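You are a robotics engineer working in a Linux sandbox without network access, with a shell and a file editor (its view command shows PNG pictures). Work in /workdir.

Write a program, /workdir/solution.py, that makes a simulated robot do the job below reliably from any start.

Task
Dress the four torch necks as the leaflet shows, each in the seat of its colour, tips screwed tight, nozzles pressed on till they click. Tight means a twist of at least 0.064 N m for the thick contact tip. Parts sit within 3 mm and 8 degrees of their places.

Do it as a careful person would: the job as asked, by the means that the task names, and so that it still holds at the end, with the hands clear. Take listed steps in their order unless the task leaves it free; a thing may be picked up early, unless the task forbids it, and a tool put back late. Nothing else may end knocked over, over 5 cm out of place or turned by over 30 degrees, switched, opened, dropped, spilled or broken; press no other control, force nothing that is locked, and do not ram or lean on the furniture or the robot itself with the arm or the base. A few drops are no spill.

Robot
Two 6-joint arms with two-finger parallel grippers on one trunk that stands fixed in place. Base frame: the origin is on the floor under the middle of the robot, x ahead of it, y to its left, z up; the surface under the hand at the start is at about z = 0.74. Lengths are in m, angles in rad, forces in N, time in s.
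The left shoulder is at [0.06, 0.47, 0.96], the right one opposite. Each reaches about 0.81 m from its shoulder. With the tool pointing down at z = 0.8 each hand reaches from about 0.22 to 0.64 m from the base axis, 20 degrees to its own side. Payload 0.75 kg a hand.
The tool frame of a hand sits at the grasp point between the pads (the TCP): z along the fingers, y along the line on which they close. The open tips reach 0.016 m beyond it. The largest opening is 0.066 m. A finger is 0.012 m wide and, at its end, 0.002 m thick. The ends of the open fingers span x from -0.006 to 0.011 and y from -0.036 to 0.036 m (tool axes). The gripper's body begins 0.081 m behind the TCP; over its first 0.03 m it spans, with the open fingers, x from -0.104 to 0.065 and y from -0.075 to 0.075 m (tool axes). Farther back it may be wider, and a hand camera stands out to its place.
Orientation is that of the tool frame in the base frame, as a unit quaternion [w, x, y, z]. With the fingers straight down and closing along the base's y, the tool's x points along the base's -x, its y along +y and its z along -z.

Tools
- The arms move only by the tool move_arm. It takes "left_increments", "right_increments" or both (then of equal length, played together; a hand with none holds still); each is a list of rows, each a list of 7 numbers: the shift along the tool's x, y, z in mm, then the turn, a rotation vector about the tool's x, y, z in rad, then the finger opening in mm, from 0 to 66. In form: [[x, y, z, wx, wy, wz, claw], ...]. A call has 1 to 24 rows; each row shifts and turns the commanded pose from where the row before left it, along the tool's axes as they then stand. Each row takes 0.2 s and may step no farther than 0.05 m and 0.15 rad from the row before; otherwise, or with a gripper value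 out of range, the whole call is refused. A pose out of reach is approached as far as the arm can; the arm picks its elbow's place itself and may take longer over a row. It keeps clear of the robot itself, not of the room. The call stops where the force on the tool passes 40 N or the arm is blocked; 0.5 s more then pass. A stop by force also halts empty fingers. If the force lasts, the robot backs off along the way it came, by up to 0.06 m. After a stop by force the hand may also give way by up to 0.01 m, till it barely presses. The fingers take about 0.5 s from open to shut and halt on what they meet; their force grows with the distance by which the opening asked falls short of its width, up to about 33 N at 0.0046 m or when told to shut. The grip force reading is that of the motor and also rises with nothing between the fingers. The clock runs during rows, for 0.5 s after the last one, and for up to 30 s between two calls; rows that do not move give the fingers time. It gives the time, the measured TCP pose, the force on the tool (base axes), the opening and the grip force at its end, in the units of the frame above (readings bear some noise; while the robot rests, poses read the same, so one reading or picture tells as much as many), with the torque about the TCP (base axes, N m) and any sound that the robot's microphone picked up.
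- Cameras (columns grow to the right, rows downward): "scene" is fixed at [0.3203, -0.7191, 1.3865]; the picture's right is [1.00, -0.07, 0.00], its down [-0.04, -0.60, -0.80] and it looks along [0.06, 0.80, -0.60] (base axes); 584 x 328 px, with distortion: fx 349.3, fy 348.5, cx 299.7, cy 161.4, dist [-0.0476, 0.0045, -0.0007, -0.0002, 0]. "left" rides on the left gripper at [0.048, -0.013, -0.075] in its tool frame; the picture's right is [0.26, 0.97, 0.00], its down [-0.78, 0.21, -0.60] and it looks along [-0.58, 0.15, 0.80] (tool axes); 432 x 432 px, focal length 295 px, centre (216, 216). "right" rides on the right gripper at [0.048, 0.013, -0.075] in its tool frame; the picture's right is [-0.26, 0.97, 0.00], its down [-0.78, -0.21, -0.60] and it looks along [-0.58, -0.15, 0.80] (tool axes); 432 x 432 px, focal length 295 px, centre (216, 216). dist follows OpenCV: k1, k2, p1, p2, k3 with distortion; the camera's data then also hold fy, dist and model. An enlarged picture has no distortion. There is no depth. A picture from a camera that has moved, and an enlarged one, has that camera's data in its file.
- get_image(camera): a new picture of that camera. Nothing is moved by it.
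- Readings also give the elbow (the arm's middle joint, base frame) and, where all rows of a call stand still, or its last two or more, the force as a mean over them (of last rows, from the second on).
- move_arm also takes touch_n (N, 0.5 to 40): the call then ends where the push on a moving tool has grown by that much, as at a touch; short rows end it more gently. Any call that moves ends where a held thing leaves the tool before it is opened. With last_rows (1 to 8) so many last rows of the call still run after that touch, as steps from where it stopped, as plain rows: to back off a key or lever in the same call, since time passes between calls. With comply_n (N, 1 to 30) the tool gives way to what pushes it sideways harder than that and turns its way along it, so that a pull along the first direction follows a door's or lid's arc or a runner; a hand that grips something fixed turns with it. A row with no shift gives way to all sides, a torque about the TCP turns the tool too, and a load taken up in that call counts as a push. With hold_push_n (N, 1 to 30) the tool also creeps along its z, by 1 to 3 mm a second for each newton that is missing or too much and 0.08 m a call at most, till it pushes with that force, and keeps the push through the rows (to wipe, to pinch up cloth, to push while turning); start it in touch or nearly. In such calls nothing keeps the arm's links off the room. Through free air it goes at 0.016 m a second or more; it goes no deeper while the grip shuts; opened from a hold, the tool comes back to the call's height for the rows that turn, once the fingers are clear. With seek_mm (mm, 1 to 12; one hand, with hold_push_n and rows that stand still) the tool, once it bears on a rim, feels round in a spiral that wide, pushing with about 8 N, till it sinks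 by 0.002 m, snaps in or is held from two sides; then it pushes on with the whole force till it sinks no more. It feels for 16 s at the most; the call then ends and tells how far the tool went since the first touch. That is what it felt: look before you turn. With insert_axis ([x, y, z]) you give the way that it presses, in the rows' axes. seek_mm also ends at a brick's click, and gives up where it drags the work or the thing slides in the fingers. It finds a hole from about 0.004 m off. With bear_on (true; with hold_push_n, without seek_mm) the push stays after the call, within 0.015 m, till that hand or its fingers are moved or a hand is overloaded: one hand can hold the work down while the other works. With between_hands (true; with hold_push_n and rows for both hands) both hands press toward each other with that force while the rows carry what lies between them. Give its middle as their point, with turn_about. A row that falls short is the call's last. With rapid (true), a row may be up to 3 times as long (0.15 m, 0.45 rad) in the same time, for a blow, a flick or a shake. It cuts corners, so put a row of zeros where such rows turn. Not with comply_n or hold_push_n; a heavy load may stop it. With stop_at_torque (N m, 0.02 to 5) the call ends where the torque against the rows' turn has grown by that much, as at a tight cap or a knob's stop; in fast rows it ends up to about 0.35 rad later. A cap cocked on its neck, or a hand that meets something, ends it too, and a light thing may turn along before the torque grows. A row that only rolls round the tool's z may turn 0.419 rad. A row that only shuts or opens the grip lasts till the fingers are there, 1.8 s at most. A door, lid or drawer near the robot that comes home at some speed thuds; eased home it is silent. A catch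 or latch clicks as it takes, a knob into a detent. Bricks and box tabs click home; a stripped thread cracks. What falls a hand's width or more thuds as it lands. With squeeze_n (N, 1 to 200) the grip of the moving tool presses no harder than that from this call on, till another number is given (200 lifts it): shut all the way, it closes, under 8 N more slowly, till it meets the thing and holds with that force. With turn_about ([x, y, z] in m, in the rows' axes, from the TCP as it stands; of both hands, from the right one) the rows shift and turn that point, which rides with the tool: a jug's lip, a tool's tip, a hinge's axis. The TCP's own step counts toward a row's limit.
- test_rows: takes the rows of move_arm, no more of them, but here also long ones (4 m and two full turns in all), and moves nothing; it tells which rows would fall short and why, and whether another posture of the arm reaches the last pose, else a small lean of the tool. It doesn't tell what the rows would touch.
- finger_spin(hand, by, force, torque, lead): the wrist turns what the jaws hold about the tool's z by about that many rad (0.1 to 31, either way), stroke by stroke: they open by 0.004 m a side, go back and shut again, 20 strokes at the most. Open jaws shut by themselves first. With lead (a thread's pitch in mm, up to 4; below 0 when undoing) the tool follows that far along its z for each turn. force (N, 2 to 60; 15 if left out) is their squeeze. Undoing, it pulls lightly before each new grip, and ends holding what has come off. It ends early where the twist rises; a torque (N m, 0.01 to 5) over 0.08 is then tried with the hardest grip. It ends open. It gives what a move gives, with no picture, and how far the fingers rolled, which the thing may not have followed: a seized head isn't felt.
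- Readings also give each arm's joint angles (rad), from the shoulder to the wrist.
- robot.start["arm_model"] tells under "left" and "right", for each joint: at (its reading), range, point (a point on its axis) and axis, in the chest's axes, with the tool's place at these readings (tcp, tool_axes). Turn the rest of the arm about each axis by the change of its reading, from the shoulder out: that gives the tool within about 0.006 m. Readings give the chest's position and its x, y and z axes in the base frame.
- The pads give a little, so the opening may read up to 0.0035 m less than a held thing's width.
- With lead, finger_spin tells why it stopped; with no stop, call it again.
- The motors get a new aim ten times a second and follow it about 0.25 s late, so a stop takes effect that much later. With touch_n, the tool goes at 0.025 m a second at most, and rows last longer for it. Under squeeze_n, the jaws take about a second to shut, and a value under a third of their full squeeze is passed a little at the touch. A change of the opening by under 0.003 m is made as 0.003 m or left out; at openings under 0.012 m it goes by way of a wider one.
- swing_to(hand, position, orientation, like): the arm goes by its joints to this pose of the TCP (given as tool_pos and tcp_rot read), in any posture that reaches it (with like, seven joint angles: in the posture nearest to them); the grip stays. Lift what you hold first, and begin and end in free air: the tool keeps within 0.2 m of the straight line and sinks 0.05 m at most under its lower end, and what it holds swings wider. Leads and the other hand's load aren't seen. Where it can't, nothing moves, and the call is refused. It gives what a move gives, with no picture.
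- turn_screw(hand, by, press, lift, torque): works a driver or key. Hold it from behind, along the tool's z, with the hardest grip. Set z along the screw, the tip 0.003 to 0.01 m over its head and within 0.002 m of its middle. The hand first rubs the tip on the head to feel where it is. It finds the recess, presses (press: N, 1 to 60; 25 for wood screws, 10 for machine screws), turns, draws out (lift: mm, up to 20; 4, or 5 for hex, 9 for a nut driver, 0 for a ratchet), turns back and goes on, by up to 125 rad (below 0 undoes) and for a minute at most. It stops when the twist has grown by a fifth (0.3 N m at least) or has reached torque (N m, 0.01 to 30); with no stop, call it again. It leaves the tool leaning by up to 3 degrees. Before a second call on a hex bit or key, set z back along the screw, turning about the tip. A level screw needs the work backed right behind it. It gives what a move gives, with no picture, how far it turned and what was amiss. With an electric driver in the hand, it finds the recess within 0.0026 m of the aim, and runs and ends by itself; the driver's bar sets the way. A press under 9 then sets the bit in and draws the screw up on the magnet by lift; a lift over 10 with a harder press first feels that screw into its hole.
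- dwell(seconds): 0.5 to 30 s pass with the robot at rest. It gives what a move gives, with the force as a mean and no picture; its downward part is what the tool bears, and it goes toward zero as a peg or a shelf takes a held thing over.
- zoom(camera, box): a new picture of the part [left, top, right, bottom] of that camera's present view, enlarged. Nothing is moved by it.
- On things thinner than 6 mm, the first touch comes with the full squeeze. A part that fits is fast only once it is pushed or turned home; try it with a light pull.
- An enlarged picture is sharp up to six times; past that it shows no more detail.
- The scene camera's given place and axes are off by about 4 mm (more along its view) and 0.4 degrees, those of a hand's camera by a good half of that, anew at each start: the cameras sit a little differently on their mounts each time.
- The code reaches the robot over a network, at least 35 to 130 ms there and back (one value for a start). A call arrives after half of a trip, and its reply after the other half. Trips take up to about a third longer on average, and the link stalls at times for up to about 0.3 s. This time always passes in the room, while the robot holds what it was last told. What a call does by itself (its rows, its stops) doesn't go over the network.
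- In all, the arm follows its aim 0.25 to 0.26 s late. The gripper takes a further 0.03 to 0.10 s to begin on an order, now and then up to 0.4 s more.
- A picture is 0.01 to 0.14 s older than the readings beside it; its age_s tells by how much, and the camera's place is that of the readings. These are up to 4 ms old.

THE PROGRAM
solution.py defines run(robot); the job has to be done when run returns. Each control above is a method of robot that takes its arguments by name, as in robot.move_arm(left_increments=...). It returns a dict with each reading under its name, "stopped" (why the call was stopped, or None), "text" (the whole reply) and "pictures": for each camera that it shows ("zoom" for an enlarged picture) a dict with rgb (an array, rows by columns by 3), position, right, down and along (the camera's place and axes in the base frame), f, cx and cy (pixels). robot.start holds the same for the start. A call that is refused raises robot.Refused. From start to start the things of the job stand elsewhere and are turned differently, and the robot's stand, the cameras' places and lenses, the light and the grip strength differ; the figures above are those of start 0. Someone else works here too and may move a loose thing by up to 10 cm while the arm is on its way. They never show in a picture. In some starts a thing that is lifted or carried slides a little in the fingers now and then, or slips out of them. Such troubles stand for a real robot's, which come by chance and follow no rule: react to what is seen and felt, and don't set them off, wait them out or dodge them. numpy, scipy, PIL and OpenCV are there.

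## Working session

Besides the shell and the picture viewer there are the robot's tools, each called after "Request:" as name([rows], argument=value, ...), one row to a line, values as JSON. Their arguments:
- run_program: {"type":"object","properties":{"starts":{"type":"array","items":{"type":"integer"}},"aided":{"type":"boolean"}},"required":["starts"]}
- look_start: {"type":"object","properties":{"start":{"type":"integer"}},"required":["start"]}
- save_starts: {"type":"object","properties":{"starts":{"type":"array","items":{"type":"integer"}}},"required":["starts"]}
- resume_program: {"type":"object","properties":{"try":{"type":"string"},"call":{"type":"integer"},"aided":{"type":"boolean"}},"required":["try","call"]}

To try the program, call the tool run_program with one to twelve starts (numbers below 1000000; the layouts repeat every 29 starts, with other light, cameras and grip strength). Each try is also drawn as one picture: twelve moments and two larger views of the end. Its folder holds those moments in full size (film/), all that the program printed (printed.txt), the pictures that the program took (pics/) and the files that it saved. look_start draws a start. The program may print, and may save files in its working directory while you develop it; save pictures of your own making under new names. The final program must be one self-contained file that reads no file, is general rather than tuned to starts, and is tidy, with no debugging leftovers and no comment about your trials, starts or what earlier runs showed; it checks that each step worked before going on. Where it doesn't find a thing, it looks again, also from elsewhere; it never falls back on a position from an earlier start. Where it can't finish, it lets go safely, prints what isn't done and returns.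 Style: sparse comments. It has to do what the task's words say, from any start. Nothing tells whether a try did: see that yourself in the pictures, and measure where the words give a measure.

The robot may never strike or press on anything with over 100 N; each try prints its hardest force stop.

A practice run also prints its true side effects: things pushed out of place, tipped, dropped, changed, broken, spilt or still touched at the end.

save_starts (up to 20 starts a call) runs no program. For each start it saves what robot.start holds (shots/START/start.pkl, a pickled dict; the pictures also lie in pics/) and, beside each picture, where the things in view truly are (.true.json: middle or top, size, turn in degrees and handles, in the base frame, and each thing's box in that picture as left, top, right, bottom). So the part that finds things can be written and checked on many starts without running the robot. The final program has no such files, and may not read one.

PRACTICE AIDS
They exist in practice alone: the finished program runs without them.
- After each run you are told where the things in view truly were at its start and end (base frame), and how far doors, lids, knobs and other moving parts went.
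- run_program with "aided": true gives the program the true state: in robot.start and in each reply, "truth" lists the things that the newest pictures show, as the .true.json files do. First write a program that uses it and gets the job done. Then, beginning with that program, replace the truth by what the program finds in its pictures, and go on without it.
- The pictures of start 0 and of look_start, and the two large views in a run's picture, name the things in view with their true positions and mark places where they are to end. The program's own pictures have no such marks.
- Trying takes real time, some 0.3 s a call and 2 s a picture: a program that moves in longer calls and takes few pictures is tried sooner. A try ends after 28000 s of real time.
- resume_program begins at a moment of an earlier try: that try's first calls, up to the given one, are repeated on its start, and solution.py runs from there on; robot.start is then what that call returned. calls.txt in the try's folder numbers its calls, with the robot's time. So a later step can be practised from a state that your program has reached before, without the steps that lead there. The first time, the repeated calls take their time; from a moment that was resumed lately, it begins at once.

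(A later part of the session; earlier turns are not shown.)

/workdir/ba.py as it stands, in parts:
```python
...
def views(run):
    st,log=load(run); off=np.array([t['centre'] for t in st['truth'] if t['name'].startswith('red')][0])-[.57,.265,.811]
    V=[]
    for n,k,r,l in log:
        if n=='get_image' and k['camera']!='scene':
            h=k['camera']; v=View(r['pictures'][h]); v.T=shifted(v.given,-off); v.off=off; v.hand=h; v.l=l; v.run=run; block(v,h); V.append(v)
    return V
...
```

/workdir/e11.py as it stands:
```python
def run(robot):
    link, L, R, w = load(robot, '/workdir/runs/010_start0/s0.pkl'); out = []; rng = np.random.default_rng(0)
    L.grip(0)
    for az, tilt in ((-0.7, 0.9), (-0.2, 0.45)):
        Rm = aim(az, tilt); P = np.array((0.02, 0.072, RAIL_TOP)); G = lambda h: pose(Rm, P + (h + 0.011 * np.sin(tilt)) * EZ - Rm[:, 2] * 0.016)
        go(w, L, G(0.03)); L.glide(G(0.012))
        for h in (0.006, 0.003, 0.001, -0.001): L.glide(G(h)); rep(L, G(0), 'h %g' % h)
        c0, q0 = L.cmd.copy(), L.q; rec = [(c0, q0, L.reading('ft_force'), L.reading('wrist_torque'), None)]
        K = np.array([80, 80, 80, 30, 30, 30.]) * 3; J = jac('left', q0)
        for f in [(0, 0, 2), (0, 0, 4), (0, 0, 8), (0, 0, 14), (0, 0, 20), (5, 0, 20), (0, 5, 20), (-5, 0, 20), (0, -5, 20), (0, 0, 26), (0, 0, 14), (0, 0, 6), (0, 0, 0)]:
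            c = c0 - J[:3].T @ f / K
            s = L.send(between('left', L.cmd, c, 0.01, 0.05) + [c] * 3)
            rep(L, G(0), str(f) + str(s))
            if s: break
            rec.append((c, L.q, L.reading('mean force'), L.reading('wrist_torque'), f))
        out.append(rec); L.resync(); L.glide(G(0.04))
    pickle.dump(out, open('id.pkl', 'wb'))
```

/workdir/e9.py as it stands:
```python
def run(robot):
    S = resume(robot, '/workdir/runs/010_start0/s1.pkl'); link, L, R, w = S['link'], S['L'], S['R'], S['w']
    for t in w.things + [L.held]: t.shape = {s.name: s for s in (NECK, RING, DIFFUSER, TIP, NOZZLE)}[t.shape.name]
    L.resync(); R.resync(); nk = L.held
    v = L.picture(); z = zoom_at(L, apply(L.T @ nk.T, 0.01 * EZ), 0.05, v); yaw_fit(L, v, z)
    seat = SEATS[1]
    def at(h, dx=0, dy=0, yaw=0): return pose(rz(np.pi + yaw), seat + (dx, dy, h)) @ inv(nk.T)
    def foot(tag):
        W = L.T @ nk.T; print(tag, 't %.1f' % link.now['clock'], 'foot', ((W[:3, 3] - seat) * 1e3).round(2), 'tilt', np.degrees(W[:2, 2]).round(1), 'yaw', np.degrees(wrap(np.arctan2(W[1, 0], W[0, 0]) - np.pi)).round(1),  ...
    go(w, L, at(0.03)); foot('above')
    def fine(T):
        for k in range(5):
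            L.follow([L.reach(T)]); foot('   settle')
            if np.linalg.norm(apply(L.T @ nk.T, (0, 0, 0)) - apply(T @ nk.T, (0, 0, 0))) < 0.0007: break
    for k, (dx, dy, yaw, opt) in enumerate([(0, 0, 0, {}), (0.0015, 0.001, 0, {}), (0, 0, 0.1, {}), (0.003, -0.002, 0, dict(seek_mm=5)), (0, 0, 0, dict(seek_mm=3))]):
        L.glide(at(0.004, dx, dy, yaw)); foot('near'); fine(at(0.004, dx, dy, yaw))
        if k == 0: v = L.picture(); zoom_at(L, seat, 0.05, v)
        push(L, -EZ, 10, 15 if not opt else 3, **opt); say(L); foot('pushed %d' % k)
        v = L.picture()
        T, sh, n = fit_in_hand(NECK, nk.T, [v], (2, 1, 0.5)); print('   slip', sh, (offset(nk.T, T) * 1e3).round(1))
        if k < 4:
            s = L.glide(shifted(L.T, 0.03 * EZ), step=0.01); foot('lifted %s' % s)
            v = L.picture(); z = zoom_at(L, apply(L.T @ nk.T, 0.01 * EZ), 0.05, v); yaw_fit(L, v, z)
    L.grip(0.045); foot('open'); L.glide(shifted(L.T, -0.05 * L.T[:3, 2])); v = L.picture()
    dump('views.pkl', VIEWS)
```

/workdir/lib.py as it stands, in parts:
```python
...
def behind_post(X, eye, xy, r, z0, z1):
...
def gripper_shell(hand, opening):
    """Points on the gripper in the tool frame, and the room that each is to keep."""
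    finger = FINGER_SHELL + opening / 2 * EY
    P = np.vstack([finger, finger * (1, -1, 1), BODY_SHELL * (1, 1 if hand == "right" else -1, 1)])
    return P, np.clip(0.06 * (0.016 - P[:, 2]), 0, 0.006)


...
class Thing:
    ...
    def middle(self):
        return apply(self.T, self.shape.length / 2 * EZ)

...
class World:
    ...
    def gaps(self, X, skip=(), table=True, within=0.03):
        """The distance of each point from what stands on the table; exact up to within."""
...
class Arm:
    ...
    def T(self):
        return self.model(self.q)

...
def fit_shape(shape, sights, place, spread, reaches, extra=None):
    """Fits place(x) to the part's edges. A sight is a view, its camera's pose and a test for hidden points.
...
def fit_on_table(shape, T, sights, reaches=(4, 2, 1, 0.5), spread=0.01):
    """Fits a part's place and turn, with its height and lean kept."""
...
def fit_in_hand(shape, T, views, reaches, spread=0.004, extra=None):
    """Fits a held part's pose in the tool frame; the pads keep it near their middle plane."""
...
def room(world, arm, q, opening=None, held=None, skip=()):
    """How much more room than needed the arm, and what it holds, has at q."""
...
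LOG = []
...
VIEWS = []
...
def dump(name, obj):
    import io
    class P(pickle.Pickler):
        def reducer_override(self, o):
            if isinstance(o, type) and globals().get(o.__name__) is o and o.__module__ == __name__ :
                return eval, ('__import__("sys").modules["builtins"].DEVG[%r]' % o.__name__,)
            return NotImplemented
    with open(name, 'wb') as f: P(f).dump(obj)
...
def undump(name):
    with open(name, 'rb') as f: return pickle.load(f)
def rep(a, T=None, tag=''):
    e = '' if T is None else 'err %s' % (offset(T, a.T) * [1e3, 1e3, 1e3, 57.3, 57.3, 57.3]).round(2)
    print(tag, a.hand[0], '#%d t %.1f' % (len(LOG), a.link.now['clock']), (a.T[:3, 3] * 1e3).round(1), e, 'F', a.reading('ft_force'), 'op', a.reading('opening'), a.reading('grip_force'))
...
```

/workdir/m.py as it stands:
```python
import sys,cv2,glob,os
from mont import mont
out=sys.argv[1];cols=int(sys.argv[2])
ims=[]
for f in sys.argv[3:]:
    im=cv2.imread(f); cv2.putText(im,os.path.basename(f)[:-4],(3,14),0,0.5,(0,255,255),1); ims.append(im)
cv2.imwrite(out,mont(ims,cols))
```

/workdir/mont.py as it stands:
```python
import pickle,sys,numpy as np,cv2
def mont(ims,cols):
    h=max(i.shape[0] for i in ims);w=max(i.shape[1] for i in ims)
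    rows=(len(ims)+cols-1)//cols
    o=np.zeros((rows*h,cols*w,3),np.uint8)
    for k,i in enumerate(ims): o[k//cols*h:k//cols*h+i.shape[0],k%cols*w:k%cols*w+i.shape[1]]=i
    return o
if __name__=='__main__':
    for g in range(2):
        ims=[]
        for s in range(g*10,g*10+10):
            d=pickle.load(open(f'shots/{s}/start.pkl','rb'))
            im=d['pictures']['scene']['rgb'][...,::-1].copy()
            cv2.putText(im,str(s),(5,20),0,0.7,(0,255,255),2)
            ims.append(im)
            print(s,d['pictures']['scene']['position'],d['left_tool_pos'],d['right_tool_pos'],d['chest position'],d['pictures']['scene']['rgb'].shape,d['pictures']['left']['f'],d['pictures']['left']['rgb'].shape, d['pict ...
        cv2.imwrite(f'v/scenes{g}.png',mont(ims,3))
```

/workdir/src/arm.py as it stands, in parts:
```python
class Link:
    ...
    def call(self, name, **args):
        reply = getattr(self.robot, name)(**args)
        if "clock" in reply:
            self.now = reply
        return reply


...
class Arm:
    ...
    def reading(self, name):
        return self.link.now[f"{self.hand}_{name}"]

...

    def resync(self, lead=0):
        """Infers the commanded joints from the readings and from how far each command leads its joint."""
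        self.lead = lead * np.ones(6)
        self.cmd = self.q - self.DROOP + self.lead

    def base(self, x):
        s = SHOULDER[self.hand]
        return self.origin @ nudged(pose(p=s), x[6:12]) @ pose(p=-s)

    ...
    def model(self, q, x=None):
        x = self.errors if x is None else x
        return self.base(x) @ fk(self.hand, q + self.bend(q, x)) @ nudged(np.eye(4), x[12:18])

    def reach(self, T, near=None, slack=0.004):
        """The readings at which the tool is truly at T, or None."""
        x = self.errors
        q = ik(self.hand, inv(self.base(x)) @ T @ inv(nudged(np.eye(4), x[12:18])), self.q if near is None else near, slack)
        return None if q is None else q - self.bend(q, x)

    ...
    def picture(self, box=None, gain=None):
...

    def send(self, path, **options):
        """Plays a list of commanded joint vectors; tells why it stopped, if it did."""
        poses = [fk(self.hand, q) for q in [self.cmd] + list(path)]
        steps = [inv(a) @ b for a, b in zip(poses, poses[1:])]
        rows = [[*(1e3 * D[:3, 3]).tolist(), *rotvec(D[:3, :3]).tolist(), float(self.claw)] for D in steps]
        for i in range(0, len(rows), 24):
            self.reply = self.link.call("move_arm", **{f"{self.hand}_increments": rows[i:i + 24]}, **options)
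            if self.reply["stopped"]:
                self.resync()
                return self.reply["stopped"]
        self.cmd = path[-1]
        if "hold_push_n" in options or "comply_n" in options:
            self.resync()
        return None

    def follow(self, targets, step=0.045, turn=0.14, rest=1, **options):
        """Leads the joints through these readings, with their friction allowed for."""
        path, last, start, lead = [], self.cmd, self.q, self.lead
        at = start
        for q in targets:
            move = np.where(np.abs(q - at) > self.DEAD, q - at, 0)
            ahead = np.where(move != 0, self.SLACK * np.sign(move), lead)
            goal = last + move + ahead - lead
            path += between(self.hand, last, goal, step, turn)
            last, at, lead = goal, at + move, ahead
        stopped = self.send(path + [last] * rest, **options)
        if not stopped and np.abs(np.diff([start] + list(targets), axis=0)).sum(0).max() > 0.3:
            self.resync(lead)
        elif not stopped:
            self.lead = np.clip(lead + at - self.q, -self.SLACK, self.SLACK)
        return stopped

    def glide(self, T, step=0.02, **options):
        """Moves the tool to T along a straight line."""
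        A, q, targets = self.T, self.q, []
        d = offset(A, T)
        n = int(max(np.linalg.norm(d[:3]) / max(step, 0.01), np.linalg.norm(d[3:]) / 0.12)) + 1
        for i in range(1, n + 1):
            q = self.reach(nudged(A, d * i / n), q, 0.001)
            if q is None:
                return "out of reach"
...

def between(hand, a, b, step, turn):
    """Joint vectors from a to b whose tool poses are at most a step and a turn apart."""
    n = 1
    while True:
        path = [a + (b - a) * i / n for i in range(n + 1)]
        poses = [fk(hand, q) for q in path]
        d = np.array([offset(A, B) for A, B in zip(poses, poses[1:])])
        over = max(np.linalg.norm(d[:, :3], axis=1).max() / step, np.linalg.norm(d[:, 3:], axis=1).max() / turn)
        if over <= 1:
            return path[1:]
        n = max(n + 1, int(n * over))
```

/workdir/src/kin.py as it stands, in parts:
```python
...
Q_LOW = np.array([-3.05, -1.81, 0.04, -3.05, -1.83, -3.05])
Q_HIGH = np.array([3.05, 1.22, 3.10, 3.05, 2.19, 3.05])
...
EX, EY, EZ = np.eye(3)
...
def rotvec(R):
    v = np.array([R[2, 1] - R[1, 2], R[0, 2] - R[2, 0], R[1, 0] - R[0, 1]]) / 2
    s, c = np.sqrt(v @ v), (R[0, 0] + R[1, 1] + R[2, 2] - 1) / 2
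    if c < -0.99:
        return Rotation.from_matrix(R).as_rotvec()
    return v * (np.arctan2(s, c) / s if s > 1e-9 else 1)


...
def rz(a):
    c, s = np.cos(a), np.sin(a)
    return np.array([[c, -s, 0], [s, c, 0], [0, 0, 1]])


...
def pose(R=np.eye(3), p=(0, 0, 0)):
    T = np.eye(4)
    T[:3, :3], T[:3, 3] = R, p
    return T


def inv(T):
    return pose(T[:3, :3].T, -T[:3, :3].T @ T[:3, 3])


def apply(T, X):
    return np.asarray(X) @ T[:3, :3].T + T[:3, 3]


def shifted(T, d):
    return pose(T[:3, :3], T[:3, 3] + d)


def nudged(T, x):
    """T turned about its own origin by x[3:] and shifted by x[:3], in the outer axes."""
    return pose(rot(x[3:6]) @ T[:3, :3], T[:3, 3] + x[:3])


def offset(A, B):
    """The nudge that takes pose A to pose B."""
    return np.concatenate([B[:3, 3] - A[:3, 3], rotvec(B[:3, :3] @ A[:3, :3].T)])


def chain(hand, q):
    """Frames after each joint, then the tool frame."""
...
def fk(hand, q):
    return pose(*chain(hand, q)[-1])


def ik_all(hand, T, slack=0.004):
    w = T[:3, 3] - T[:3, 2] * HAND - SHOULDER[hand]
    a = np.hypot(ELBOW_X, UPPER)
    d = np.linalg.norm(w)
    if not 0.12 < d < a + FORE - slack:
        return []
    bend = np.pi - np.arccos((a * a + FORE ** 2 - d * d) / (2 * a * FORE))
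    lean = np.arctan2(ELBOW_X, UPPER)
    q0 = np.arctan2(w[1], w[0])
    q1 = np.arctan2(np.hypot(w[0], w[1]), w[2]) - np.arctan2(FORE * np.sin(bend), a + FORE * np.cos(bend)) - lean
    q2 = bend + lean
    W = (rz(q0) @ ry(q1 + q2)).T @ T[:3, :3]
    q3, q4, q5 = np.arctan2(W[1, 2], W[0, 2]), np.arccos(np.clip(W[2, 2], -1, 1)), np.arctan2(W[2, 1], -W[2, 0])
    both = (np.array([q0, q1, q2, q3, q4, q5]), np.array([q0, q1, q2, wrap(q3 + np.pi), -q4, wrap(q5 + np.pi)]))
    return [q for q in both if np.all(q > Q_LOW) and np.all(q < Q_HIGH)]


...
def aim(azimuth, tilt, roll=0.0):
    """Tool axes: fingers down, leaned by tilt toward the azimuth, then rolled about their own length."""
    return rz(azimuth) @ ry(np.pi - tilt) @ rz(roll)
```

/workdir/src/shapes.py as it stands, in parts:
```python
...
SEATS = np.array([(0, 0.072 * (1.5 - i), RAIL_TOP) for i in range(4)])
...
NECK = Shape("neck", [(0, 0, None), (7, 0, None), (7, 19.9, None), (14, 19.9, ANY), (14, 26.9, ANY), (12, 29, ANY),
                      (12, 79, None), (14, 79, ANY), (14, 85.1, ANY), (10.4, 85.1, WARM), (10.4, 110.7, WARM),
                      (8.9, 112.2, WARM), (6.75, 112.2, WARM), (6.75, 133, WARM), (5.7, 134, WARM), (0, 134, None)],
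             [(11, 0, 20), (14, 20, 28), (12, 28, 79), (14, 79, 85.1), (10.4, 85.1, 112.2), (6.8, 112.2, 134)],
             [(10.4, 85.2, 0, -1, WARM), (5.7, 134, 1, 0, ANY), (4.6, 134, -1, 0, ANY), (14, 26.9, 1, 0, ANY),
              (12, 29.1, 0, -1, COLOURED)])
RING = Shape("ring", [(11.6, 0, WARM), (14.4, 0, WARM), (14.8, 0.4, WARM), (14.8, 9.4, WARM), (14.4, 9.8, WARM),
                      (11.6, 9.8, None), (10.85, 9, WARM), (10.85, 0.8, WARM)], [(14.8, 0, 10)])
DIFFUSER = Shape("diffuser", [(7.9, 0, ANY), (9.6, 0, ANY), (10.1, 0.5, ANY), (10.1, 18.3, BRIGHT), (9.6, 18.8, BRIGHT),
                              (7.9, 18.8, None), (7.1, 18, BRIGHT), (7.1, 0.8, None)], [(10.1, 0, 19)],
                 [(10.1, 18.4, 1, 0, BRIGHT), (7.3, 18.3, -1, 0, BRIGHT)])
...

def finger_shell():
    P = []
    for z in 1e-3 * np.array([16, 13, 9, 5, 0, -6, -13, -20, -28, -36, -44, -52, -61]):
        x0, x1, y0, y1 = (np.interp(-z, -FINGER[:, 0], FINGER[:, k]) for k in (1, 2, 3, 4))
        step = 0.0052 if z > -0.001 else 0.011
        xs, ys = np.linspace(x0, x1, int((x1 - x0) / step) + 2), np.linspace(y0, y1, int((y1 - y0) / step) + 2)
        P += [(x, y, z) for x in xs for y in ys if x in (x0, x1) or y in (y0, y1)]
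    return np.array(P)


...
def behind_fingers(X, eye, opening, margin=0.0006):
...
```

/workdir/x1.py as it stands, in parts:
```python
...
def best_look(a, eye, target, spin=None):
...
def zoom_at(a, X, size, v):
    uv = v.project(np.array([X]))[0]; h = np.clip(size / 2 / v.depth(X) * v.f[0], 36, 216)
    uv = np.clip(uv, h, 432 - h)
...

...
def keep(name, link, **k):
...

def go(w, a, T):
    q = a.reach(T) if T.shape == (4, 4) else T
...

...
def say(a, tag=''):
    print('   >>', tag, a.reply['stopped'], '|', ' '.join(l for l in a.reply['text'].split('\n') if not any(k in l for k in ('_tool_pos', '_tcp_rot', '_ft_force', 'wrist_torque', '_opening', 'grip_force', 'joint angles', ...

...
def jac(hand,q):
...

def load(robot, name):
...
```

```bash
cd /workdir; head -14 runs/015_start0/printed.txt; cat > t9.py <<'E'
exec(open('off.py').read()); exec(open('x1.py').read())
for rec in pickle.load(open('runs/015_start0/id.pkl','rb')):
    C=np.array([r[0] for r in rec]);Q=np.array([r[1] for r in rec]); lead=C-Q
    F=np.array([r[2] for r in rec]); M=np.array([r[3] for r in rec])
    tau=np.array([-jac('left',q).T@np.r_[f,m] for q,f,m in zip(Q,F,M)])
    for l,t,m,q in zip(np.degrees(lead),tau,M,np.degrees(Q-Q[0])): print(l.round(2),t.round(2),m,q.round(2))
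    print([np.polyfit(lead[:,j],tau[:,j],1).round(2) for j in range(6)])
E
python t9.py
```

```text
h 0.006 l #61 t 133.6 [ 11.1  80.6 795.5] err [ 0.71  0.5   5.44 -0.12 -0.06  0.19] F [-3.0, 4.0, 3.1] op 0.0 25.8
h 0.003 l #62 t 134.5 [ 10.3  79.2 792.6] err [-0.07 -0.92  2.56 -0.06 -0.31 -0.38] F [-3.3, 4.9, 2.2] op 0.0 26.0
h 0.001 l #63 t 135.4 [ 10.2  79.4 790.3] err [-0.26 -0.66  0.24  0.12 -0.1  -0.34] F [-3.1, 3.7, 2.9] op 0.0 25.7
h -0.001 l #64 t 136.4 [ 10.5  79.6 790.2] err [ 0.11 -0.48  0.15 -0.23  0.08  0.25] F [-4.0, 6.0, 4.3] op 0.0 25.6
(0, 0, 2)None l #65 t 137.7 [ 10.5  79.6 790.3] err [ 0.05 -0.43  0.27 -0.36 -0.1  -0.2 ] F [-5.0, 3.4, 6.2] op 0.0 26.3
(0, 0, 4)None l #66 t 139.1 [ 10.6  79.6 790.2] err [ 0.21 -0.47  0.16 -0.5   0.06  0.27] F [-5.6, 4.7, 10.6] op 0.0 25.6
(0, 0, 8)None l #67 t 140.6 [ 10.8  79.6 790.2] err [ 0.42 -0.45  0.16 -0.4   0.03  0.32] F [-6.5, 7.0, 15.7] op 0.0 25.5
(0, 0, 14)None l #68 t 142.2 [ 10.9  79.8 790.2] err [ 0.47 -0.31  0.16 -0.46  0.21  0.27] F [-7.2, 6.4, 21.8] op 0.0 25.7
(0, 0, 20)None l #69 t 143.7 [ 11.4  79.5 790.1] err [ 0.95 -0.53  0.06 -0.29  0.1   0.08] F [-10.6, 8.7, 27.6] op 0.0 25.5
(5, 0, 20)None l #70 t 145.1 [ 11.4  79.7 790.1] err [ 0.97 -0.41  0.06 -0.33  0.12  0.18] F [-6.8, 5.9, 28.7] op 0.0 25.3
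(0, 5, 20)None l #71 t 146.6 [ 11.4  79.5 790. ] err [ 0.95 -0.53 -0.04 -0.29  0.1   0.08] F [-8.7, 10.2, 26.5] op 0.0 25.8
(-5, 0, 20)None l #72 t 148.2 [ 11.5  79.5 790.1] err [ 1.05 -0.54  0.06 -0.48  0.34  0.34] F [-12.1, 9.9, 28.9] op 0.0 25.7
(0, -5, 20)None l #73 t 149.7 [ 11.5  79.6 790.1] err [ 1.08 -0.51  0.06 -0.51  0.23  0.37] F [-7.9, 6.0, 29.0] op 0.0 25.4
(0, 0, 26)None l #74 t 151.3 [ 11.6  79.7 790.1] err [ 1.18 -0.38  0.05 -0.12 -0.01  0.61] F [-7.8, 6.7, 33.7] op 0.0 26.3
[-0.5   0.12 -0.09 -0.6   0.02  0.37] [-1.38  1.36 -0.92  0.08 -0.35  0.04] [0.   0.05 0.02] [0. 0. 0. 0. 0. 0.]
[-0.66  0.4  -0.05 -2.78  0.66  2.13] [-0.35  2.78  0.57 -0.04  0.33 -0.07] [ 0.03 -0.08 -0.02] [ 0.16  0.01  0.12  2.18 -0.45 -1.76]
[-0.56  0.67  0.17 -1.06  0.72  0.96] [-0.57  4.75  0.89  0.03  0.52 -0.01] [ 0.01  0.01 -0.01] [ 0.06  0.03  0.08  0.47 -0.32 -0.59]
[-0.53  1.23  0.57 -0.45  0.99  0.35] [-0.51  7.56  1.81  0.04  1.03 -0.  ] [-0.05  0.01 -0.06] [ 0.03  0.04  0.01 -0.13 -0.21  0.02]
[-0.61  2.11  1.12 -1.88  1.44  1.82] [-0.37 10.75  4.06  0.09  2.    0.01] [-0.13 -0.08 -0.04] [ 0.11  0.03 -0.04  1.32 -0.1  -1.46]
[-0.63  2.9   1.79 -2.25  1.92  1.93] [-0.48 14.73  5.42  0.11  2.69 -0.  ] [-0.16 -0.15 -0.03] [ 0.13  0.11 -0.2   1.72  0.   -1.56]
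[-1.07  3.07  2.1  -1.77  2.14  1.62] [-0.46 16.22  7.31  0.14  3.32  0.  ] [-0.08 -0.09  0.  ] [ 0.12  0.1  -0.17  1.3  -0.02 -1.26]
[-1.2   2.75  1.54 -2.17  1.56  1.91] [-1.08 14.34  5.26  0.16  2.55  0.03] [-0.17 -0.12 -0.02] [ 0.13  0.12 -0.2   1.7  -0.01 -1.54]
[-0.19  2.73  1.51 -2.4   1.61  2.4 ] [ 0.22 14.26  4.79  0.06  2.46  0.  ] [-0.1  -0.03 -0.06] [ 0.13  0.11 -0.25  1.8   0.11 -2.04]
[-0.05  3.01  2.05 -1.76  2.32  1.77] [ 0.36 16.17  6.89  0.05  3.27 -0.04] [-0.1  -0.05 -0.11] [ 0.12  0.12 -0.2   1.16 -0.03 -1.4 ]
[-0.43  3.76  2.31  1.93  2.3  -1.88] [-0.32 18.55  8.29  0.04  3.91 -0.08] [-0.16 -0.19 -0.12] [-0.07  0.11 -0.21 -2.44  0.19  2.24]
[-0.45  2.01  1.28  0.89  1.32 -0.99] [-0.14 12.02  3.84  0.06  2.03  0.01] [-0.11 -0.07 -0.03] [-0.05  0.13 -0.19 -1.45  0.03  1.36]
[-0.38  0.89  0.57  1.92  0.5  -1.76] [-0.44  6.88  1.66  0.05  0.88  0.01] [ 0.02  0.06 -0.01] [-0.12  0.1  -0.16 -2.5   0.09  2.13]
[-0.41 -0.07  0.03  0.22  0.48 -0.56] [-0.11  1.84  0.08 -0.01  0.06 -0.02] [0.11 0.06 0.02] [-0.09  0.2  -0.13 -0.82 -0.46  0.93]
[array([53.98,  0.11]), array([265.53,   1.69]), array([193.17,  -0.02]), array([-0.49,  0.05]), array([102.61,  -0.53]), array([ 0.16, -0.01])]
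[-0.43  0.14  0.01 -0.58 -0.14 -0.37] [-0.98  0.73 -2.02 -0.05 -1.8  -0.04] [-0.01  0.02 -0.05] [0. 0. 0. 0. 0. 0.]
[-0.44  0.35  0.35 -0.52 -0.26 -0.27] [-0.86  2.68  0.14 -0.33 -0.88 -0.07] [ 0.11  0.04 -0.03] [ 0.02  0.08 -0.18 -0.12  0.19 -0.1 ]
[-0.42  0.67  0.4  -0.74 -0.05 -0.11] [-0.67  4.51  1.04 -0.32 -0.71  0.03] [-0.01 -0.02  0.03] [-0.01  0.04 -0.07  0.05  0.06 -0.26]
[-0.43  1.25  0.72 -0.85  0.1  -0.13] [-0.44  6.46  2.09 -0.42 -0.57 -0.04] [ 0.03  0.1  -0.04] [ 0.01  0.05 -0.07  0.04  0.06 -0.24]
[-0.37  1.9   1.7  -1.14 -0.3  -0.01] [-0.47 10.44  3.75 -0.65 -0.59  0.01] [-0.04  0.02 -0.01] [-0.06  0.27 -0.56  0.17  0.68 -0.36]
[-0.4   2.79  2.16 -1.29 -0.07 -0.05] [-0.56 14.44  6.24 -0.94 -0.15  0.04] [0.1  0.19 0.08] [-0.02  0.25 -0.54  0.15  0.66 -0.32]
[-0.82  2.99  2.29 -1.79  0.39  0.12] [-0.59 16.12  8.5  -1.23  1.05 -0.04] [ 0.04  0.2  -0.04] [-0.05  0.2  -0.4   0.32  0.52 -0.49]
[-0.99  2.6   2.04 -1.38 -0.74 -0.2 ] [-1.41 13.38  5.15 -1.06 -0.76 -0.06] [0.2  0.29 0.01] [-0.01  0.3  -0.68 -0.01  0.81 -0.17]
[ 0.05  2.54  2.11 -0.84 -0.64 -0.41] [ 0.17 14.26  5.32 -0.71 -0.64 -0.04] [-0.02  0.17 -0.06] [-0.03  0.35 -0.77  0.03  0.92  0.04]
[ 0.19  2.89  2.5  -1.07  0.33 -0.26] [ 0.64 16.78  8.56 -1.02  0.97 -0.05] [ 0.07  0.17 -0.03] [-0.05  0.28 -0.63  0.19  0.78 -0.1 ]
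[-0.37  3.66  2.62 -1.65  0.17 -0.13] [-0.36 17.95  7.84 -1.15  0.04  0.  ] [-0.04  0.08 -0.02] [-0.06  0.24 -0.52  0.34  0.64 -0.24]
[-0.41  1.88  1.79 -0.94 -0.41 -0.32] [-0.27 11.92  5.33 -0.84  0.01 -0.05] [0.15 0.15 0.01] [-0.01  0.29 -0.66 -0.03  0.79 -0.05]
[-0.42  0.76  1.07 -0.66 -0.59 -0.22] [-0.12  7.18  2.51 -0.44 -0.53 -0.07] [ 0.12  0.15 -0.03] [-0.    0.25 -0.58 -0.09  0.67 -0.14]
[-0.39 -0.13  0.49 -0.43  0.14 -0.29] [ 0.    2.38  0.51 -0.13 -0.29 -0.03] [-0.08 -0.1  -0.06] [-0.04  0.27 -0.48 -0.16 -0.28 -0.07]
[array([83.48,  0.17]), array([270.03,   1.77]), array([203.91,  -1.22]), array([48.52,  0.18]), array([65.06, -0.18]), array([ 6.09, -0.01])]
```

```bash
cd /workdir; python - <<'E'
s=open('src/kin.py').read()
s=s.replace('''def ik_all(''','''def jacobian(hand, q, point=(0, 0, 0)):
    """How a point of the tool moves with each joint."""
    frames = chain(hand, q)
    p = apply(pose(*frames[-1]), point)
    return np.array([np.cross(R[:, k], p - o) for (R, o), k in zip(frames, (2, 1, 1, 2, 1, 2))]).T


def ik_all(''')
open('src/kin.py','w').write(s)
s=open('src/arm.py').read()
a=s.index('    def resync('); b=s.index('    def base(')
s=s[:a]+'''    def resync(self, lead=0):
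        """Infers the commanded joints from the readings and from how far each command leads its joint."""
        self.droop = self.DROOP.copy()
        self.cmd = self.q - self.droop + lead

'''+s[b:]
a=s.index('    def send('); b=s.index('def between(')
s=s[:a]+'''    def send(self, path, **options):
        """Plays a list of commanded joint vectors; tells why it stopped, if it did."""
        poses = [fk(self.hand, q) for q in [self.cmd] + list(path)]
        steps = [inv(a) @ b for a, b in zip(poses, poses[1:])]
        rows = [[*(1e3 * D[:3, 3]).tolist(), *rotvec(D[:3, :3]).tolist(), float(self.claw)] for D in steps]
        for i in range(0, len(rows), 24):
            self.reply = self.link.call("move_arm", **{f"{self.hand}_increments": rows[i:i + 24]}, **options)
            if self.reply["stopped"]:
                self.cmd, self.droop = self.q, self.DROOP.copy()
                return self.reply["stopped"]
        self.cmd = path[-1]
        return None

    def follow(self, targets, step=0.045, turn=0.14, rest=1, force=None, point=(0, 0, 0), **options):
        """Leads the joints through these readings, with their friction allowed for.

        In touch with something, force is what a point of the tool is to exert at the end.
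        """
        path, last, start = [], self.cmd, self.q
        at, lead = start, np.clip(last - start + self.droop, -self.SLACK, self.SLACK)
        for q in targets:
            move = np.where(np.abs(q - at) > self.DEAD, q - at, 0)
            at, lead = at + move, np.where(move != 0, self.SLACK * np.sign(move), lead)
            goal = at - self.droop + lead
            if force is not None:
                goal += (force @ self.base(self.errors)[:3, :3]) @ jacobian(self.hand, at, point) / self.STIFFNESS
            path += between(self.hand, last, goal, step, turn)
            last = goal
        stopped = self.send(path + [last] * rest, **options)
        if not stopped and force is None:
            if np.abs(np.diff([start] + list(targets), axis=0)).sum(0).max() > 0.3:
                self.resync(lead)
            else:
                seen = self.cmd - self.q + self.droop
                slid = (self.q - start) * np.sign(lead) > 3 * self.DEAD
                self.droop += self.TRUST * (np.where(slid, lead, np.clip(seen, -self.SLACK, self.SLACK)) - seen)
        return stopped

    def glide(self, T, step=0.02, **options):
        """Moves the tool to T along a straight line."""
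        A, q, targets = self.T, self.q, []
        d = offset(A, T)
        n = int(max(np.linalg.norm(d[:3]) / max(step, 0.01), np.linalg.norm(d[3:]) / 0.12)) + 1
        for i in range(1, n + 1):
            q = self.reach(nudged(A, d * i / n), q, 0.001)
            if q is None:
                return "out of reach"
            targets.append(q)
        return self.follow(targets, step * 1.5, **options)

    def grip(self, opening, **options):
        self.claw = float(np.clip(1e3 * opening, 0, 66))
        self.send([self.cmd] * 2, **options)
        return self.reading("opening")


'''+s[b:]
s=s.replace("    DROOP = ","    TRUST = np.array([0.8, 0.8, 0.7, 0.4, 0.4, 0.4])\n    STIFFNESS = np.array([110, 250, 220, 80, 95, 30])\n    DROOP = ")
open('src/arm.py','w').write(s)
s=open('src/shapes.py').read()
s=s.replace('''def finger_shell():
    P = []''','''def finger_shell():
    P = []''').replace('''        step = 0.0052 if''','''        x0, x1 = min(x0, -0.004), max(x1, 0.011)
        step = 0.0052 if''')
open('src/shapes.py','w').write(s)
E
sed -i 's/if not hasattr(a, .lead.): a.resync()/if not hasattr(a, "droop"): a.resync()/' x1.py
cat > x2.py <<'E'

def grasp_pose(tilt, height, pad, flip=0):
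    R = aim(0, np.radians(tilt), flip * np.pi)
    return pose(R, height * EZ - R @ (pad[0], 0, pad[1]))

def upright_grasp(tilt, lowest, pad=(0.005, 0.012)):
    t = np.radians(tilt)
    return grasp_pose(tilt, lowest + (0.016 - pad[1]) * np.cos(t) + (0.011 - pad[0]) * np.sin(t), pad)

def lying_grasp(tilt, height, below, x=0.003):
    t = np.radians(90 - tilt); edge = (x + 0.002) if t > 0 else (0.011 - x)
    return grasp_pose(tilt, height, (x, 0.016 - (below - edge * abs(np.sin(t))) / np.cos(t)))

def ease(a, q):
    return min(abs(q[4]) / 0.5, (q[2] - 0.35) / 0.4, (q - Q_LOW).min() / 0.4, (Q_HIGH - q).min() / 0.4, 1)

def best(w, a, P, G, turns, opening, skip, lifts=((0, 0), (0.02, 0), (0.045, 0))):
    out = []
    for t in turns:
        T = P @ pose(rz(t)) @ G; sc = []
        for back, up in lifts:
            q = a.reach(shifted(T, up * EZ - back * T[:3, 2]), np.array([0, .3, 1.5, 0, .6, 0]), 0.008)
            if q is None: break
            r = room(w, a, q, opening, skip=skip); sc.append((r, ease(a, q)))
            if r < 0: break
        else:
            r, e = np.min(sc, 0); out.append((min(r, 0.006) / 0.006 + e - 0.1 * abs(q[3]) - 0.05 * abs(q[5]), t, T))
    return max(out, key=lambda o: o[0]) if out else None

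def fine(a, T, point, tol=0.0007, tries=4, axes=(1, 1, 0.4), verbose=True):
    es = []
    for k in range(tries + 1):
        e = apply(a.T, point) - apply(T, point); es.append((e * 1e3).round(1))
        if np.linalg.norm(e * axes) < tol or k == tries: break
        a.follow([a.reach(T)])
    if verbose: print('   fine', *es)

def sight_of(w, a, v, skip=()):
    def hidden(X, eye):
        A = inv(a.model(v.q)); P, e = apply(A, X), apply(A, eye)
        h = w.hidden(X, eye, skip) | behind_fingers(P, e, v.opening)
        if a.held is not None:
            B = inv(a.held.T)
            for r, z0, z1 in a.held.shape.posts: h |= behind_post(apply(B, P), apply(B, e), (0, 0), r + 0.0007, z0, z1)
        return h
    return v, v.T, hidden

def fit_neck(w, a, nk, views):
    T0 = pose(p=nk.T[:3, 3])
    T, sh, n = fit_shape(NECK, [sight_of(w, a, v, [t for t in w.things if t is nk]) for v in views] , lambda x: nudged(T0, np.r_[x, 0]), [.0008, .0008, .0008, .015, .015], (3, 1.5, 0.8, 0.5))
    print('   neck', round(sh, 2), n, 'base', ((T[:3, 3] - T0[:3, 3]) * 1e3).round(2), 'top', ((apply(T, .134 * EZ) - apply(T0, .134 * EZ)) * 1e3).round(2))
    return T

def pick(w, a, t, G, turns, name):
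    op = 2 * t.shape.radius + 0.014
    o = best(w, a, t.T, G, turns, op, [t]); assert o, 'no pick'
    a.grip(op); T = o[2]; go(w, a, shifted(T, -0.04 * T[:3, 2]))
    v = a.picture(); T1, sh, n = fit_on_table(t.shape, t.T, [sight_of(w, a, v, [t])]); print(name, 'seen', round(sh, 2), n, (offset(t.T, T1) * 1e3).round(1)); t.T = T1
    T = t.T @ pose(rz(o[1])) @ G
    a.glide(shifted(T, -0.008 * T[:3, 2])); a.glide(T); fine(a, T, (0, 0, 0.012), 0.0013, 2, (1, 1, 1)); rep(a, T)
    a.grip(0); rep(a, T, 'gripped'); say(a)
    w.things.remove(t); a.held = t; t.T = inv(T) @ t.T
    a.glide(shifted(a.T, 0.04 * EZ)); v = a.picture(); look_held(a, [v]); return v

def look_held(a, views, reaches=(4, 2, 1, .5)):
    T, sh, n = fit_in_hand(a.held.shape, a.held.T, views, reaches); print('   held', round(sh, 2), n, (offset(a.held.T, T) * 1e3).round(1), 'op', a.reading('opening')); a.held.T = T

def side_view(w, R, X, size=0.05):
    if not hasattr(R, 'side'):
        o = best_look(R, X + (-0.1, -0.12, 0.0), X); go(w, R, o[2]); R.side = 1
    v = R.picture(); z = zoom_at(R, X, size, v); z.tag = 'side'; z.heldT = (R.other.T, R.other.held.T if R.other.held else None)

def put(w, a, nk, hs, R, name, forces=(0, 3)):
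    t = a.held; G = inv(t.T); seatT = pose(p=nk.T[:3, 3])
    o = best(w, a, shifted(seatT, hs[-1] * EZ), G, np.arange(0, 6.28, 0.1), a.reading('opening') + 0.014, [nk], ((0, 0), (0, 0.03), (0, hs[0] - hs[-1] + 0.02), (0.04, 0))); assert o, 'no place'
    at = lambda h: nk.T @ pose(rz(o[1]), h * EZ) @ inv(t.T)
    def where(tag):
        W = inv(nk.T) @ a.T @ t.T; print(name, tag, 't %.0f #%d' % (a.link.now['clock'], len(LOG)), (W[:3, 3] * 1e3).round(1), 'tilt', np.degrees(W[:2, 2]).round(1), 'F', a.reading('ft_force'), a.reading('opening')); return W[2, 3]
    go(w, a, at(hs[0] + 0.02)); a.glide(at(hs[0] + 0.006)); where('over')
    v = a.picture(); z = zoom_at(a, apply(nk.T, 0.134 * EZ), 0.05, v); look_held(a, [v, z], (2, 1, .5)); nk.T = fit_neck(w, a, nk, [v, z])
    a.glide(at(hs[0])); fine(a, at(hs[0]), t.T[:3, 3]); where('hover'); side_view(w, R, apply(nk.T, 0.134 * EZ))
    for h in hs[1:]:
        for f in forces:
            a.glide(at(h), force=-f * EZ, point=t.T[:3, 3]); say(a)
            if where('to %g f %g' % (h, f)) < h + 0.001: break
    return at, where

def release(w, a, nk):
    t = a.held; a.glide(a.T, force=0 * EZ); t.T = a.T @ t.T; a.held = None
    a.grip(a.reading('opening') + 0.014); a.glide(shifted(a.T, -0.045 * a.T[:3, 2])); w.things.append(t); a.picture()
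E
cat > e12.py <<'E'
def run(robot):
    link, L, R, w = load(robot, '/workdir/runs/010_start0/s0.pkl'); L.resync(); R.resync(); L.claw = 45; R.other = L
    nk = [t for t in w.things if t.colour == 'blue'][0]; nk.T = pose(p=SEATS[1] - 0.0197 * EZ)
    near = lambda sh, p: min([t for t in w.things if t.shape is sh], key=lambda t: np.linalg.norm(t.middle[:2] - p))
    try:
        L.glide(shifted(L.T, -0.03 * L.T[:3, 2]))
        t = near(RING, (-0.117, 0.127)); pick(w, L, t, upright_grasp(30, 0.002), np.arange(0, 6.28, 0.2), 'ring')
        put(w, L, nk, (0.137, 0.116, 0.106, 0.0855), R, 'ring'); release(w, L, nk); side_view(w, R, apply(nk.T, 0.11 * EZ), 0.07)
        t = near(DIFFUSER, (-0.07, 0.067)); pick(w, L, t, upright_grasp(30, 0.006), np.arange(0, 6.28, 0.2), 'diffuser')
        put(w, L, nk, (0.137, 0.129, 0.1125), R, 'diffuser'); release(w, L, nk); side_view(w, R, apply(nk.T, 0.11 * EZ), 0.07)
        keep('s2.pkl', link, L=L, R=R, w=w)
    finally:
        dump('views.pkl', VIEWS)
E
./mk x1.py x2.py e12.py
```

```text
(no output)
```

Request:
resume_program(try="012_start0", call=170)

```text
start 0: the program crashed; ended at 262 s after 2 calls; force stops 0; side effects: tn neck3 is still touched; picture: runs/016_start0/film.png
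truly, at the start (base frame, m): white torch neck middle [0.5, 0.265, 0.811], turned -70.0 degrees; insulator ring middle [0.629, 0.141, 0.745], turned 88.0 degrees; gas diffuser middle [0.594, -0.113, 0.749], turned -132.0 degrees; blue torch neck middle [0.36, 0.265, 0.811], turned -125.0 degrees; insulator ring middle [0.316, -0.09, 0.745], turned -31.0 degrees; gas diffuser middle [0.351, 0.038, 0.749], turned -39.0 degrees; red torch neck middle [0.57, 0.265, 0.811], turned -30.0 degrees; insulator ring middle [0.355, -0.016, 0.745], turned -119.0 degrees; gas diffuser middle [0.455, 0.087, 0.749], turned -87.0 degrees; green torch neck middle [0.43, 0.265, 0.811], turned -90.0 degrees; insulator ring middle [0.408, 0.147, 0.745], turned -70.0 degrees; gas diffuser middle [0.643, -0.193, 0.749], turned 53.0 degrees; thick contact tip middle [0.647, -0.102, 0.746], turned -142.0 degrees; wide gas nozzle middle [0.537, -0.258, 0.754], turned -117.0 degrees; thick contact tip middle [0.291, -0.023, 0.746], turned -13.0 degrees; wide gas nozzle middle [0.338, -0.29, 0.754], turned 27.0 degrees
truly, at the end (base frame, m): white torch neck middle [0.5, 0.265, 0.811], turned -70.0 degrees; insulator ring middle [0.629, 0.141, 0.745], turned 88.0 degrees; gas diffuser middle [0.594, -0.113, 0.749], turned -132.0 degrees; blue torch neck middle [0.525, 0.056, 0.819], turned -90.0 degrees; insulator ring middle [0.316, -0.09, 0.745], turned -31.0 degrees; red torch neck middle [0.57, 0.265, 0.811], turned -30.0 degrees; insulator ring middle [0.408, 0.147, 0.745], turned -70.0 degrees; gas diffuser middle [0.643, -0.193, 0.749], turned 53.0 degrees; thick contact tip middle [0.647, -0.102, 0.746], turned -142.0 degrees; wide gas nozzle middle [0.537, -0.258, 0.754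], turned -117.0 degrees; wide gas nozzle middle [0.338, -0.29, 0.754], turned 27.0 degrees; wide gas nozzle middle [0.427, -0.247, 0.754], turned -103.0 degrees; thick contact tip middle [0.342, -0.154, 0.746], turned 17.0 degrees; wide gas nozzle middle [0.599, 0.046, 0.754], turned 139.0 degrees; yellow roll box middle [0.335, -0.44, 0.755], turned -82.0 degrees; leaflet middle [0.796, 0.088, 0.873], turned -87.0 degrees
Traceback (most recent call last):
  File "solution.py", line 1185, in run
    t = near(RING, (-0.117, 0.127)); pick(w, L, t, upright_grasp(30, 0.002), np.arange(0, 6.28, 0.2), 'ring')
                                     ~~~~^^^^^^^^^^^^^^^^^^^^^^^^^^^^^^^^^^^^^^^^^^^^^^^^^^^^^^^^^^^^^^^^^^^^
  File "solution.py", line 1145, in pick
    a.grip(op); T = o[2]; go(w, a, shifted(T, -0.04 * T[:3, 2]))
                          ~~^^^^^^^^^^^^^^^^^^^^^^^^^^^^^^^^^^^^
  File "solution.py", line 1048, in go
    p = route(w, a, q); assert p is not None, ('route', room(w, a, q, held=a.held))
                               ^^^^^^^^^^^^^
AssertionError: ('route', np.float64(0.005305791266281204))
```

```bash
cd /workdir; ls runs/016_start0/film runs/016_start0/pics | tail -30; tail -3 runs/016_start0/calls.txt; python m.py v/a.png 2 $(ls runs/016_start0/film/*.png | tail -2) $(ls runs/012_start0/pics/*left.png | tail -2)
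```

```text
runs/016_start0/film:
00_183s.png
01_192s.png
02_192s.png
03_203s.png
04_203s.png
05_215s.png
06_215s.png
07_239s.png
08_239s.png
09_257s.png
10_257s.png
11_262s.png

runs/016_start0/pics:
202_left.json
202_left.png
170 259.3 s get_image
171 260.5 s move_arm
172 261.6 s move_arm
```

View /workdir/v/a.png

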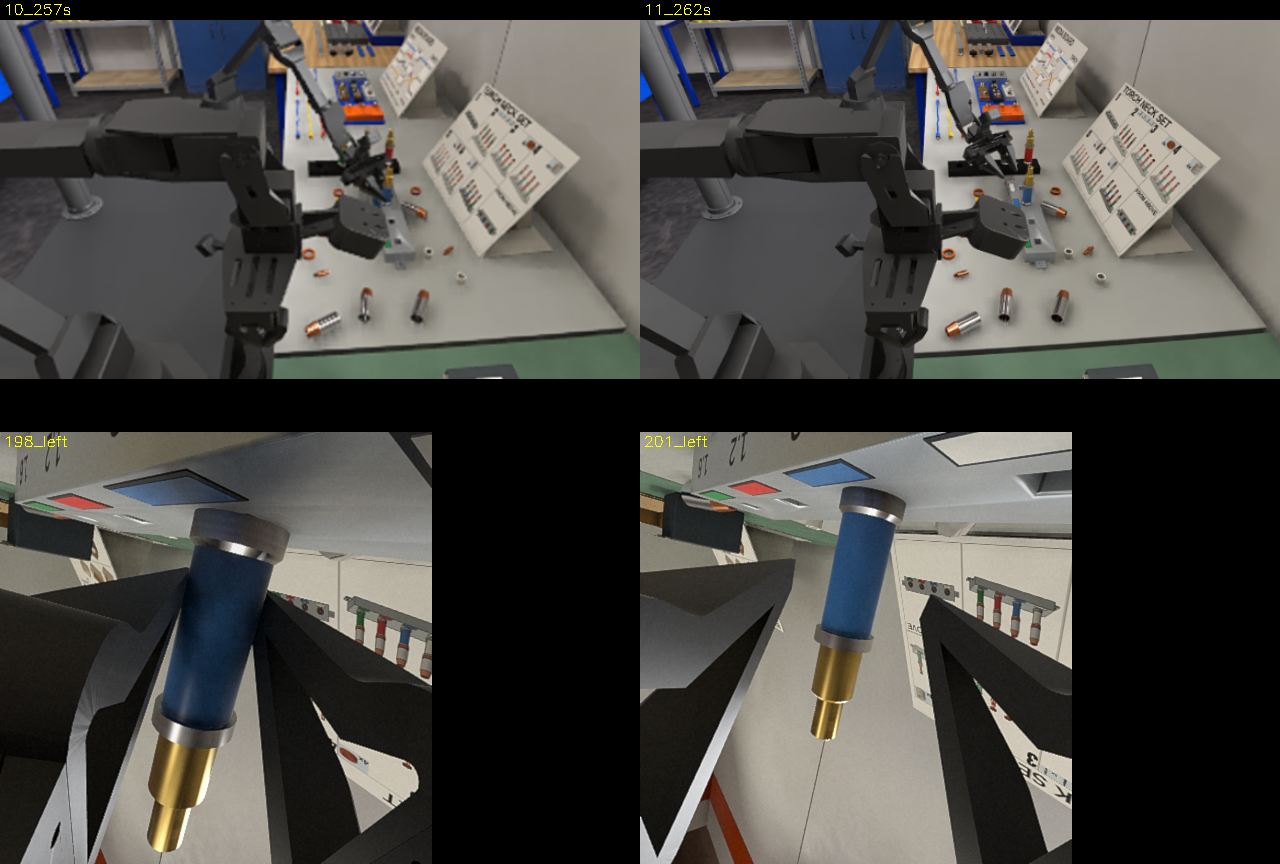

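```bash
cd /workdir; python -c "
import cv2
im=cv2.imread('runs/016_start0/film.png'); print(im.shape); h=im.shape[0]; cv2.imwrite('v/a.png',im[int(h*.58):])"; cat runs/016_start0/pics/202_left.json | head -50 | tr -d '\n '
```

```text
(1000, 1280, 3)
{"position":[0.433,0.1567,0.8033],"right":[0.7355,0.6112,-0.2922],"down":[0.0715,0.3588,0.9307],"along":[0.6737,-0.7055,0.2201],"f":295.3,"cx":216.0,"cy":216.0,"age_s":0.03}
```

View /workdir/v/a.png

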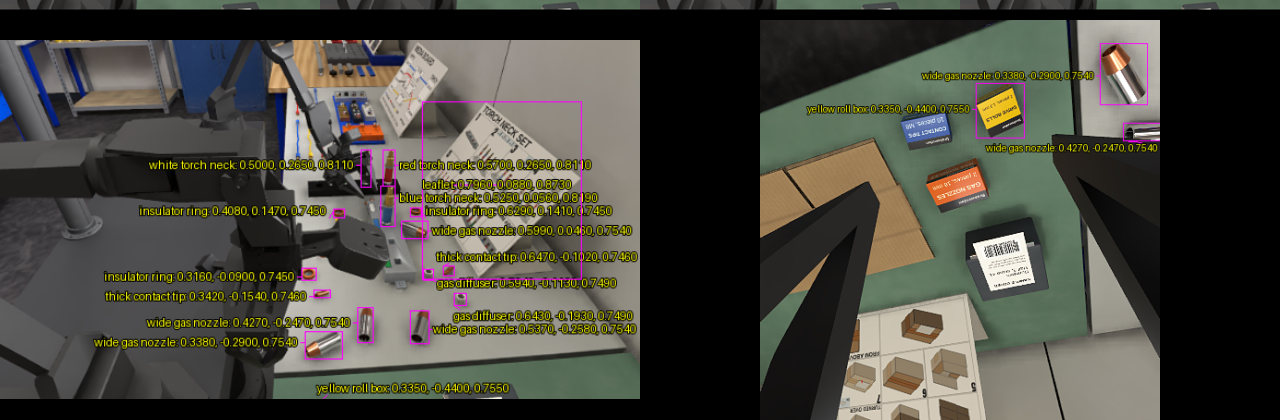

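```bash
cd /workdir; cat > t10.py <<'E'
exec(open('off.py').read()); exec(open('x1.py').read())
S=undump('runs/010_start0/s0.pkl'); L,w=S['L'],S['w']
V=undump('runs/012_start0/views.pkl'); v=V[-1]
nk = [t for t in w.things if t.colour == 'blue'][0]; nk.T = pose(p=SEATS[1] - 0.0197 * EZ)
T=L.model(v.q); print(T, np.degrees(np.arccos(-T[2,2])))
g=[t for t in w.things if t.colour == 'green'][0]
for b in (0,.01,.02,.03,.04):
    Tb=shifted(T,-b*T[:3,2]); q=L.reach(Tb,v.q); P,k=gripper_shell('left',.045); d=w.gaps(apply(Tb,P))
    print(b,room(w,L,q,.045),d.min(),P[d.argmin()],apply(inv(Tb),apply(g.T,.134*EZ)),apply(inv(Tb),apply(g.T,.11*EZ)))
E
python t10.py
```

```text
[[-0.1898  0.8327  0.5202 -0.0302]
 [ 0.3259  0.5533 -0.7666  0.078 ]
 [-0.9261  0.024  -0.3764  0.8187]
 [ 0.      0.      0.      1.    ]] 67.88945740572241
0 -0.011243818784346188 0.0028440042092977643 [ 0.028  0.032 -0.169] [ 0.0125  0.0399 -0.1838] [ 0.0347  0.0393 -0.1748]
0.01 -0.006818617574181653 0.0008067566480662201 [ 0.028  0.032 -0.169] [ 0.0125  0.0399 -0.1738] [ 0.0347  0.0393 -0.1648]
0.02 -0.0030106955048933982 0.00298980093948586 [ 0.028  0.032 -0.146] [ 0.0125  0.0399 -0.1638] [ 0.0347  0.0393 -0.1548]
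0.03 -0.005215329468821882 0.0007845319624290243 [ 0.028  0.032 -0.146] [ 0.0125  0.0399 -0.1538] [ 0.0347  0.0393 -0.1448]
0.04 -0.001902985067190271 0.004096486608318478 [ 0.028  0.032 -0.146] [ 0.0125  0.0399 -0.1438] [ 0.0347  0.0393 -0.1348]
```

```bash
cd /workdir; sed -i 's/L.glide(shifted(L.T, -0.03 \* L.T\[:3, 2\]))/L.glide(shifted(L.T, 0.1 * EZ))/' e12.py; ./mk x1.py x2.py e12.py
```

```text
(no output)
```

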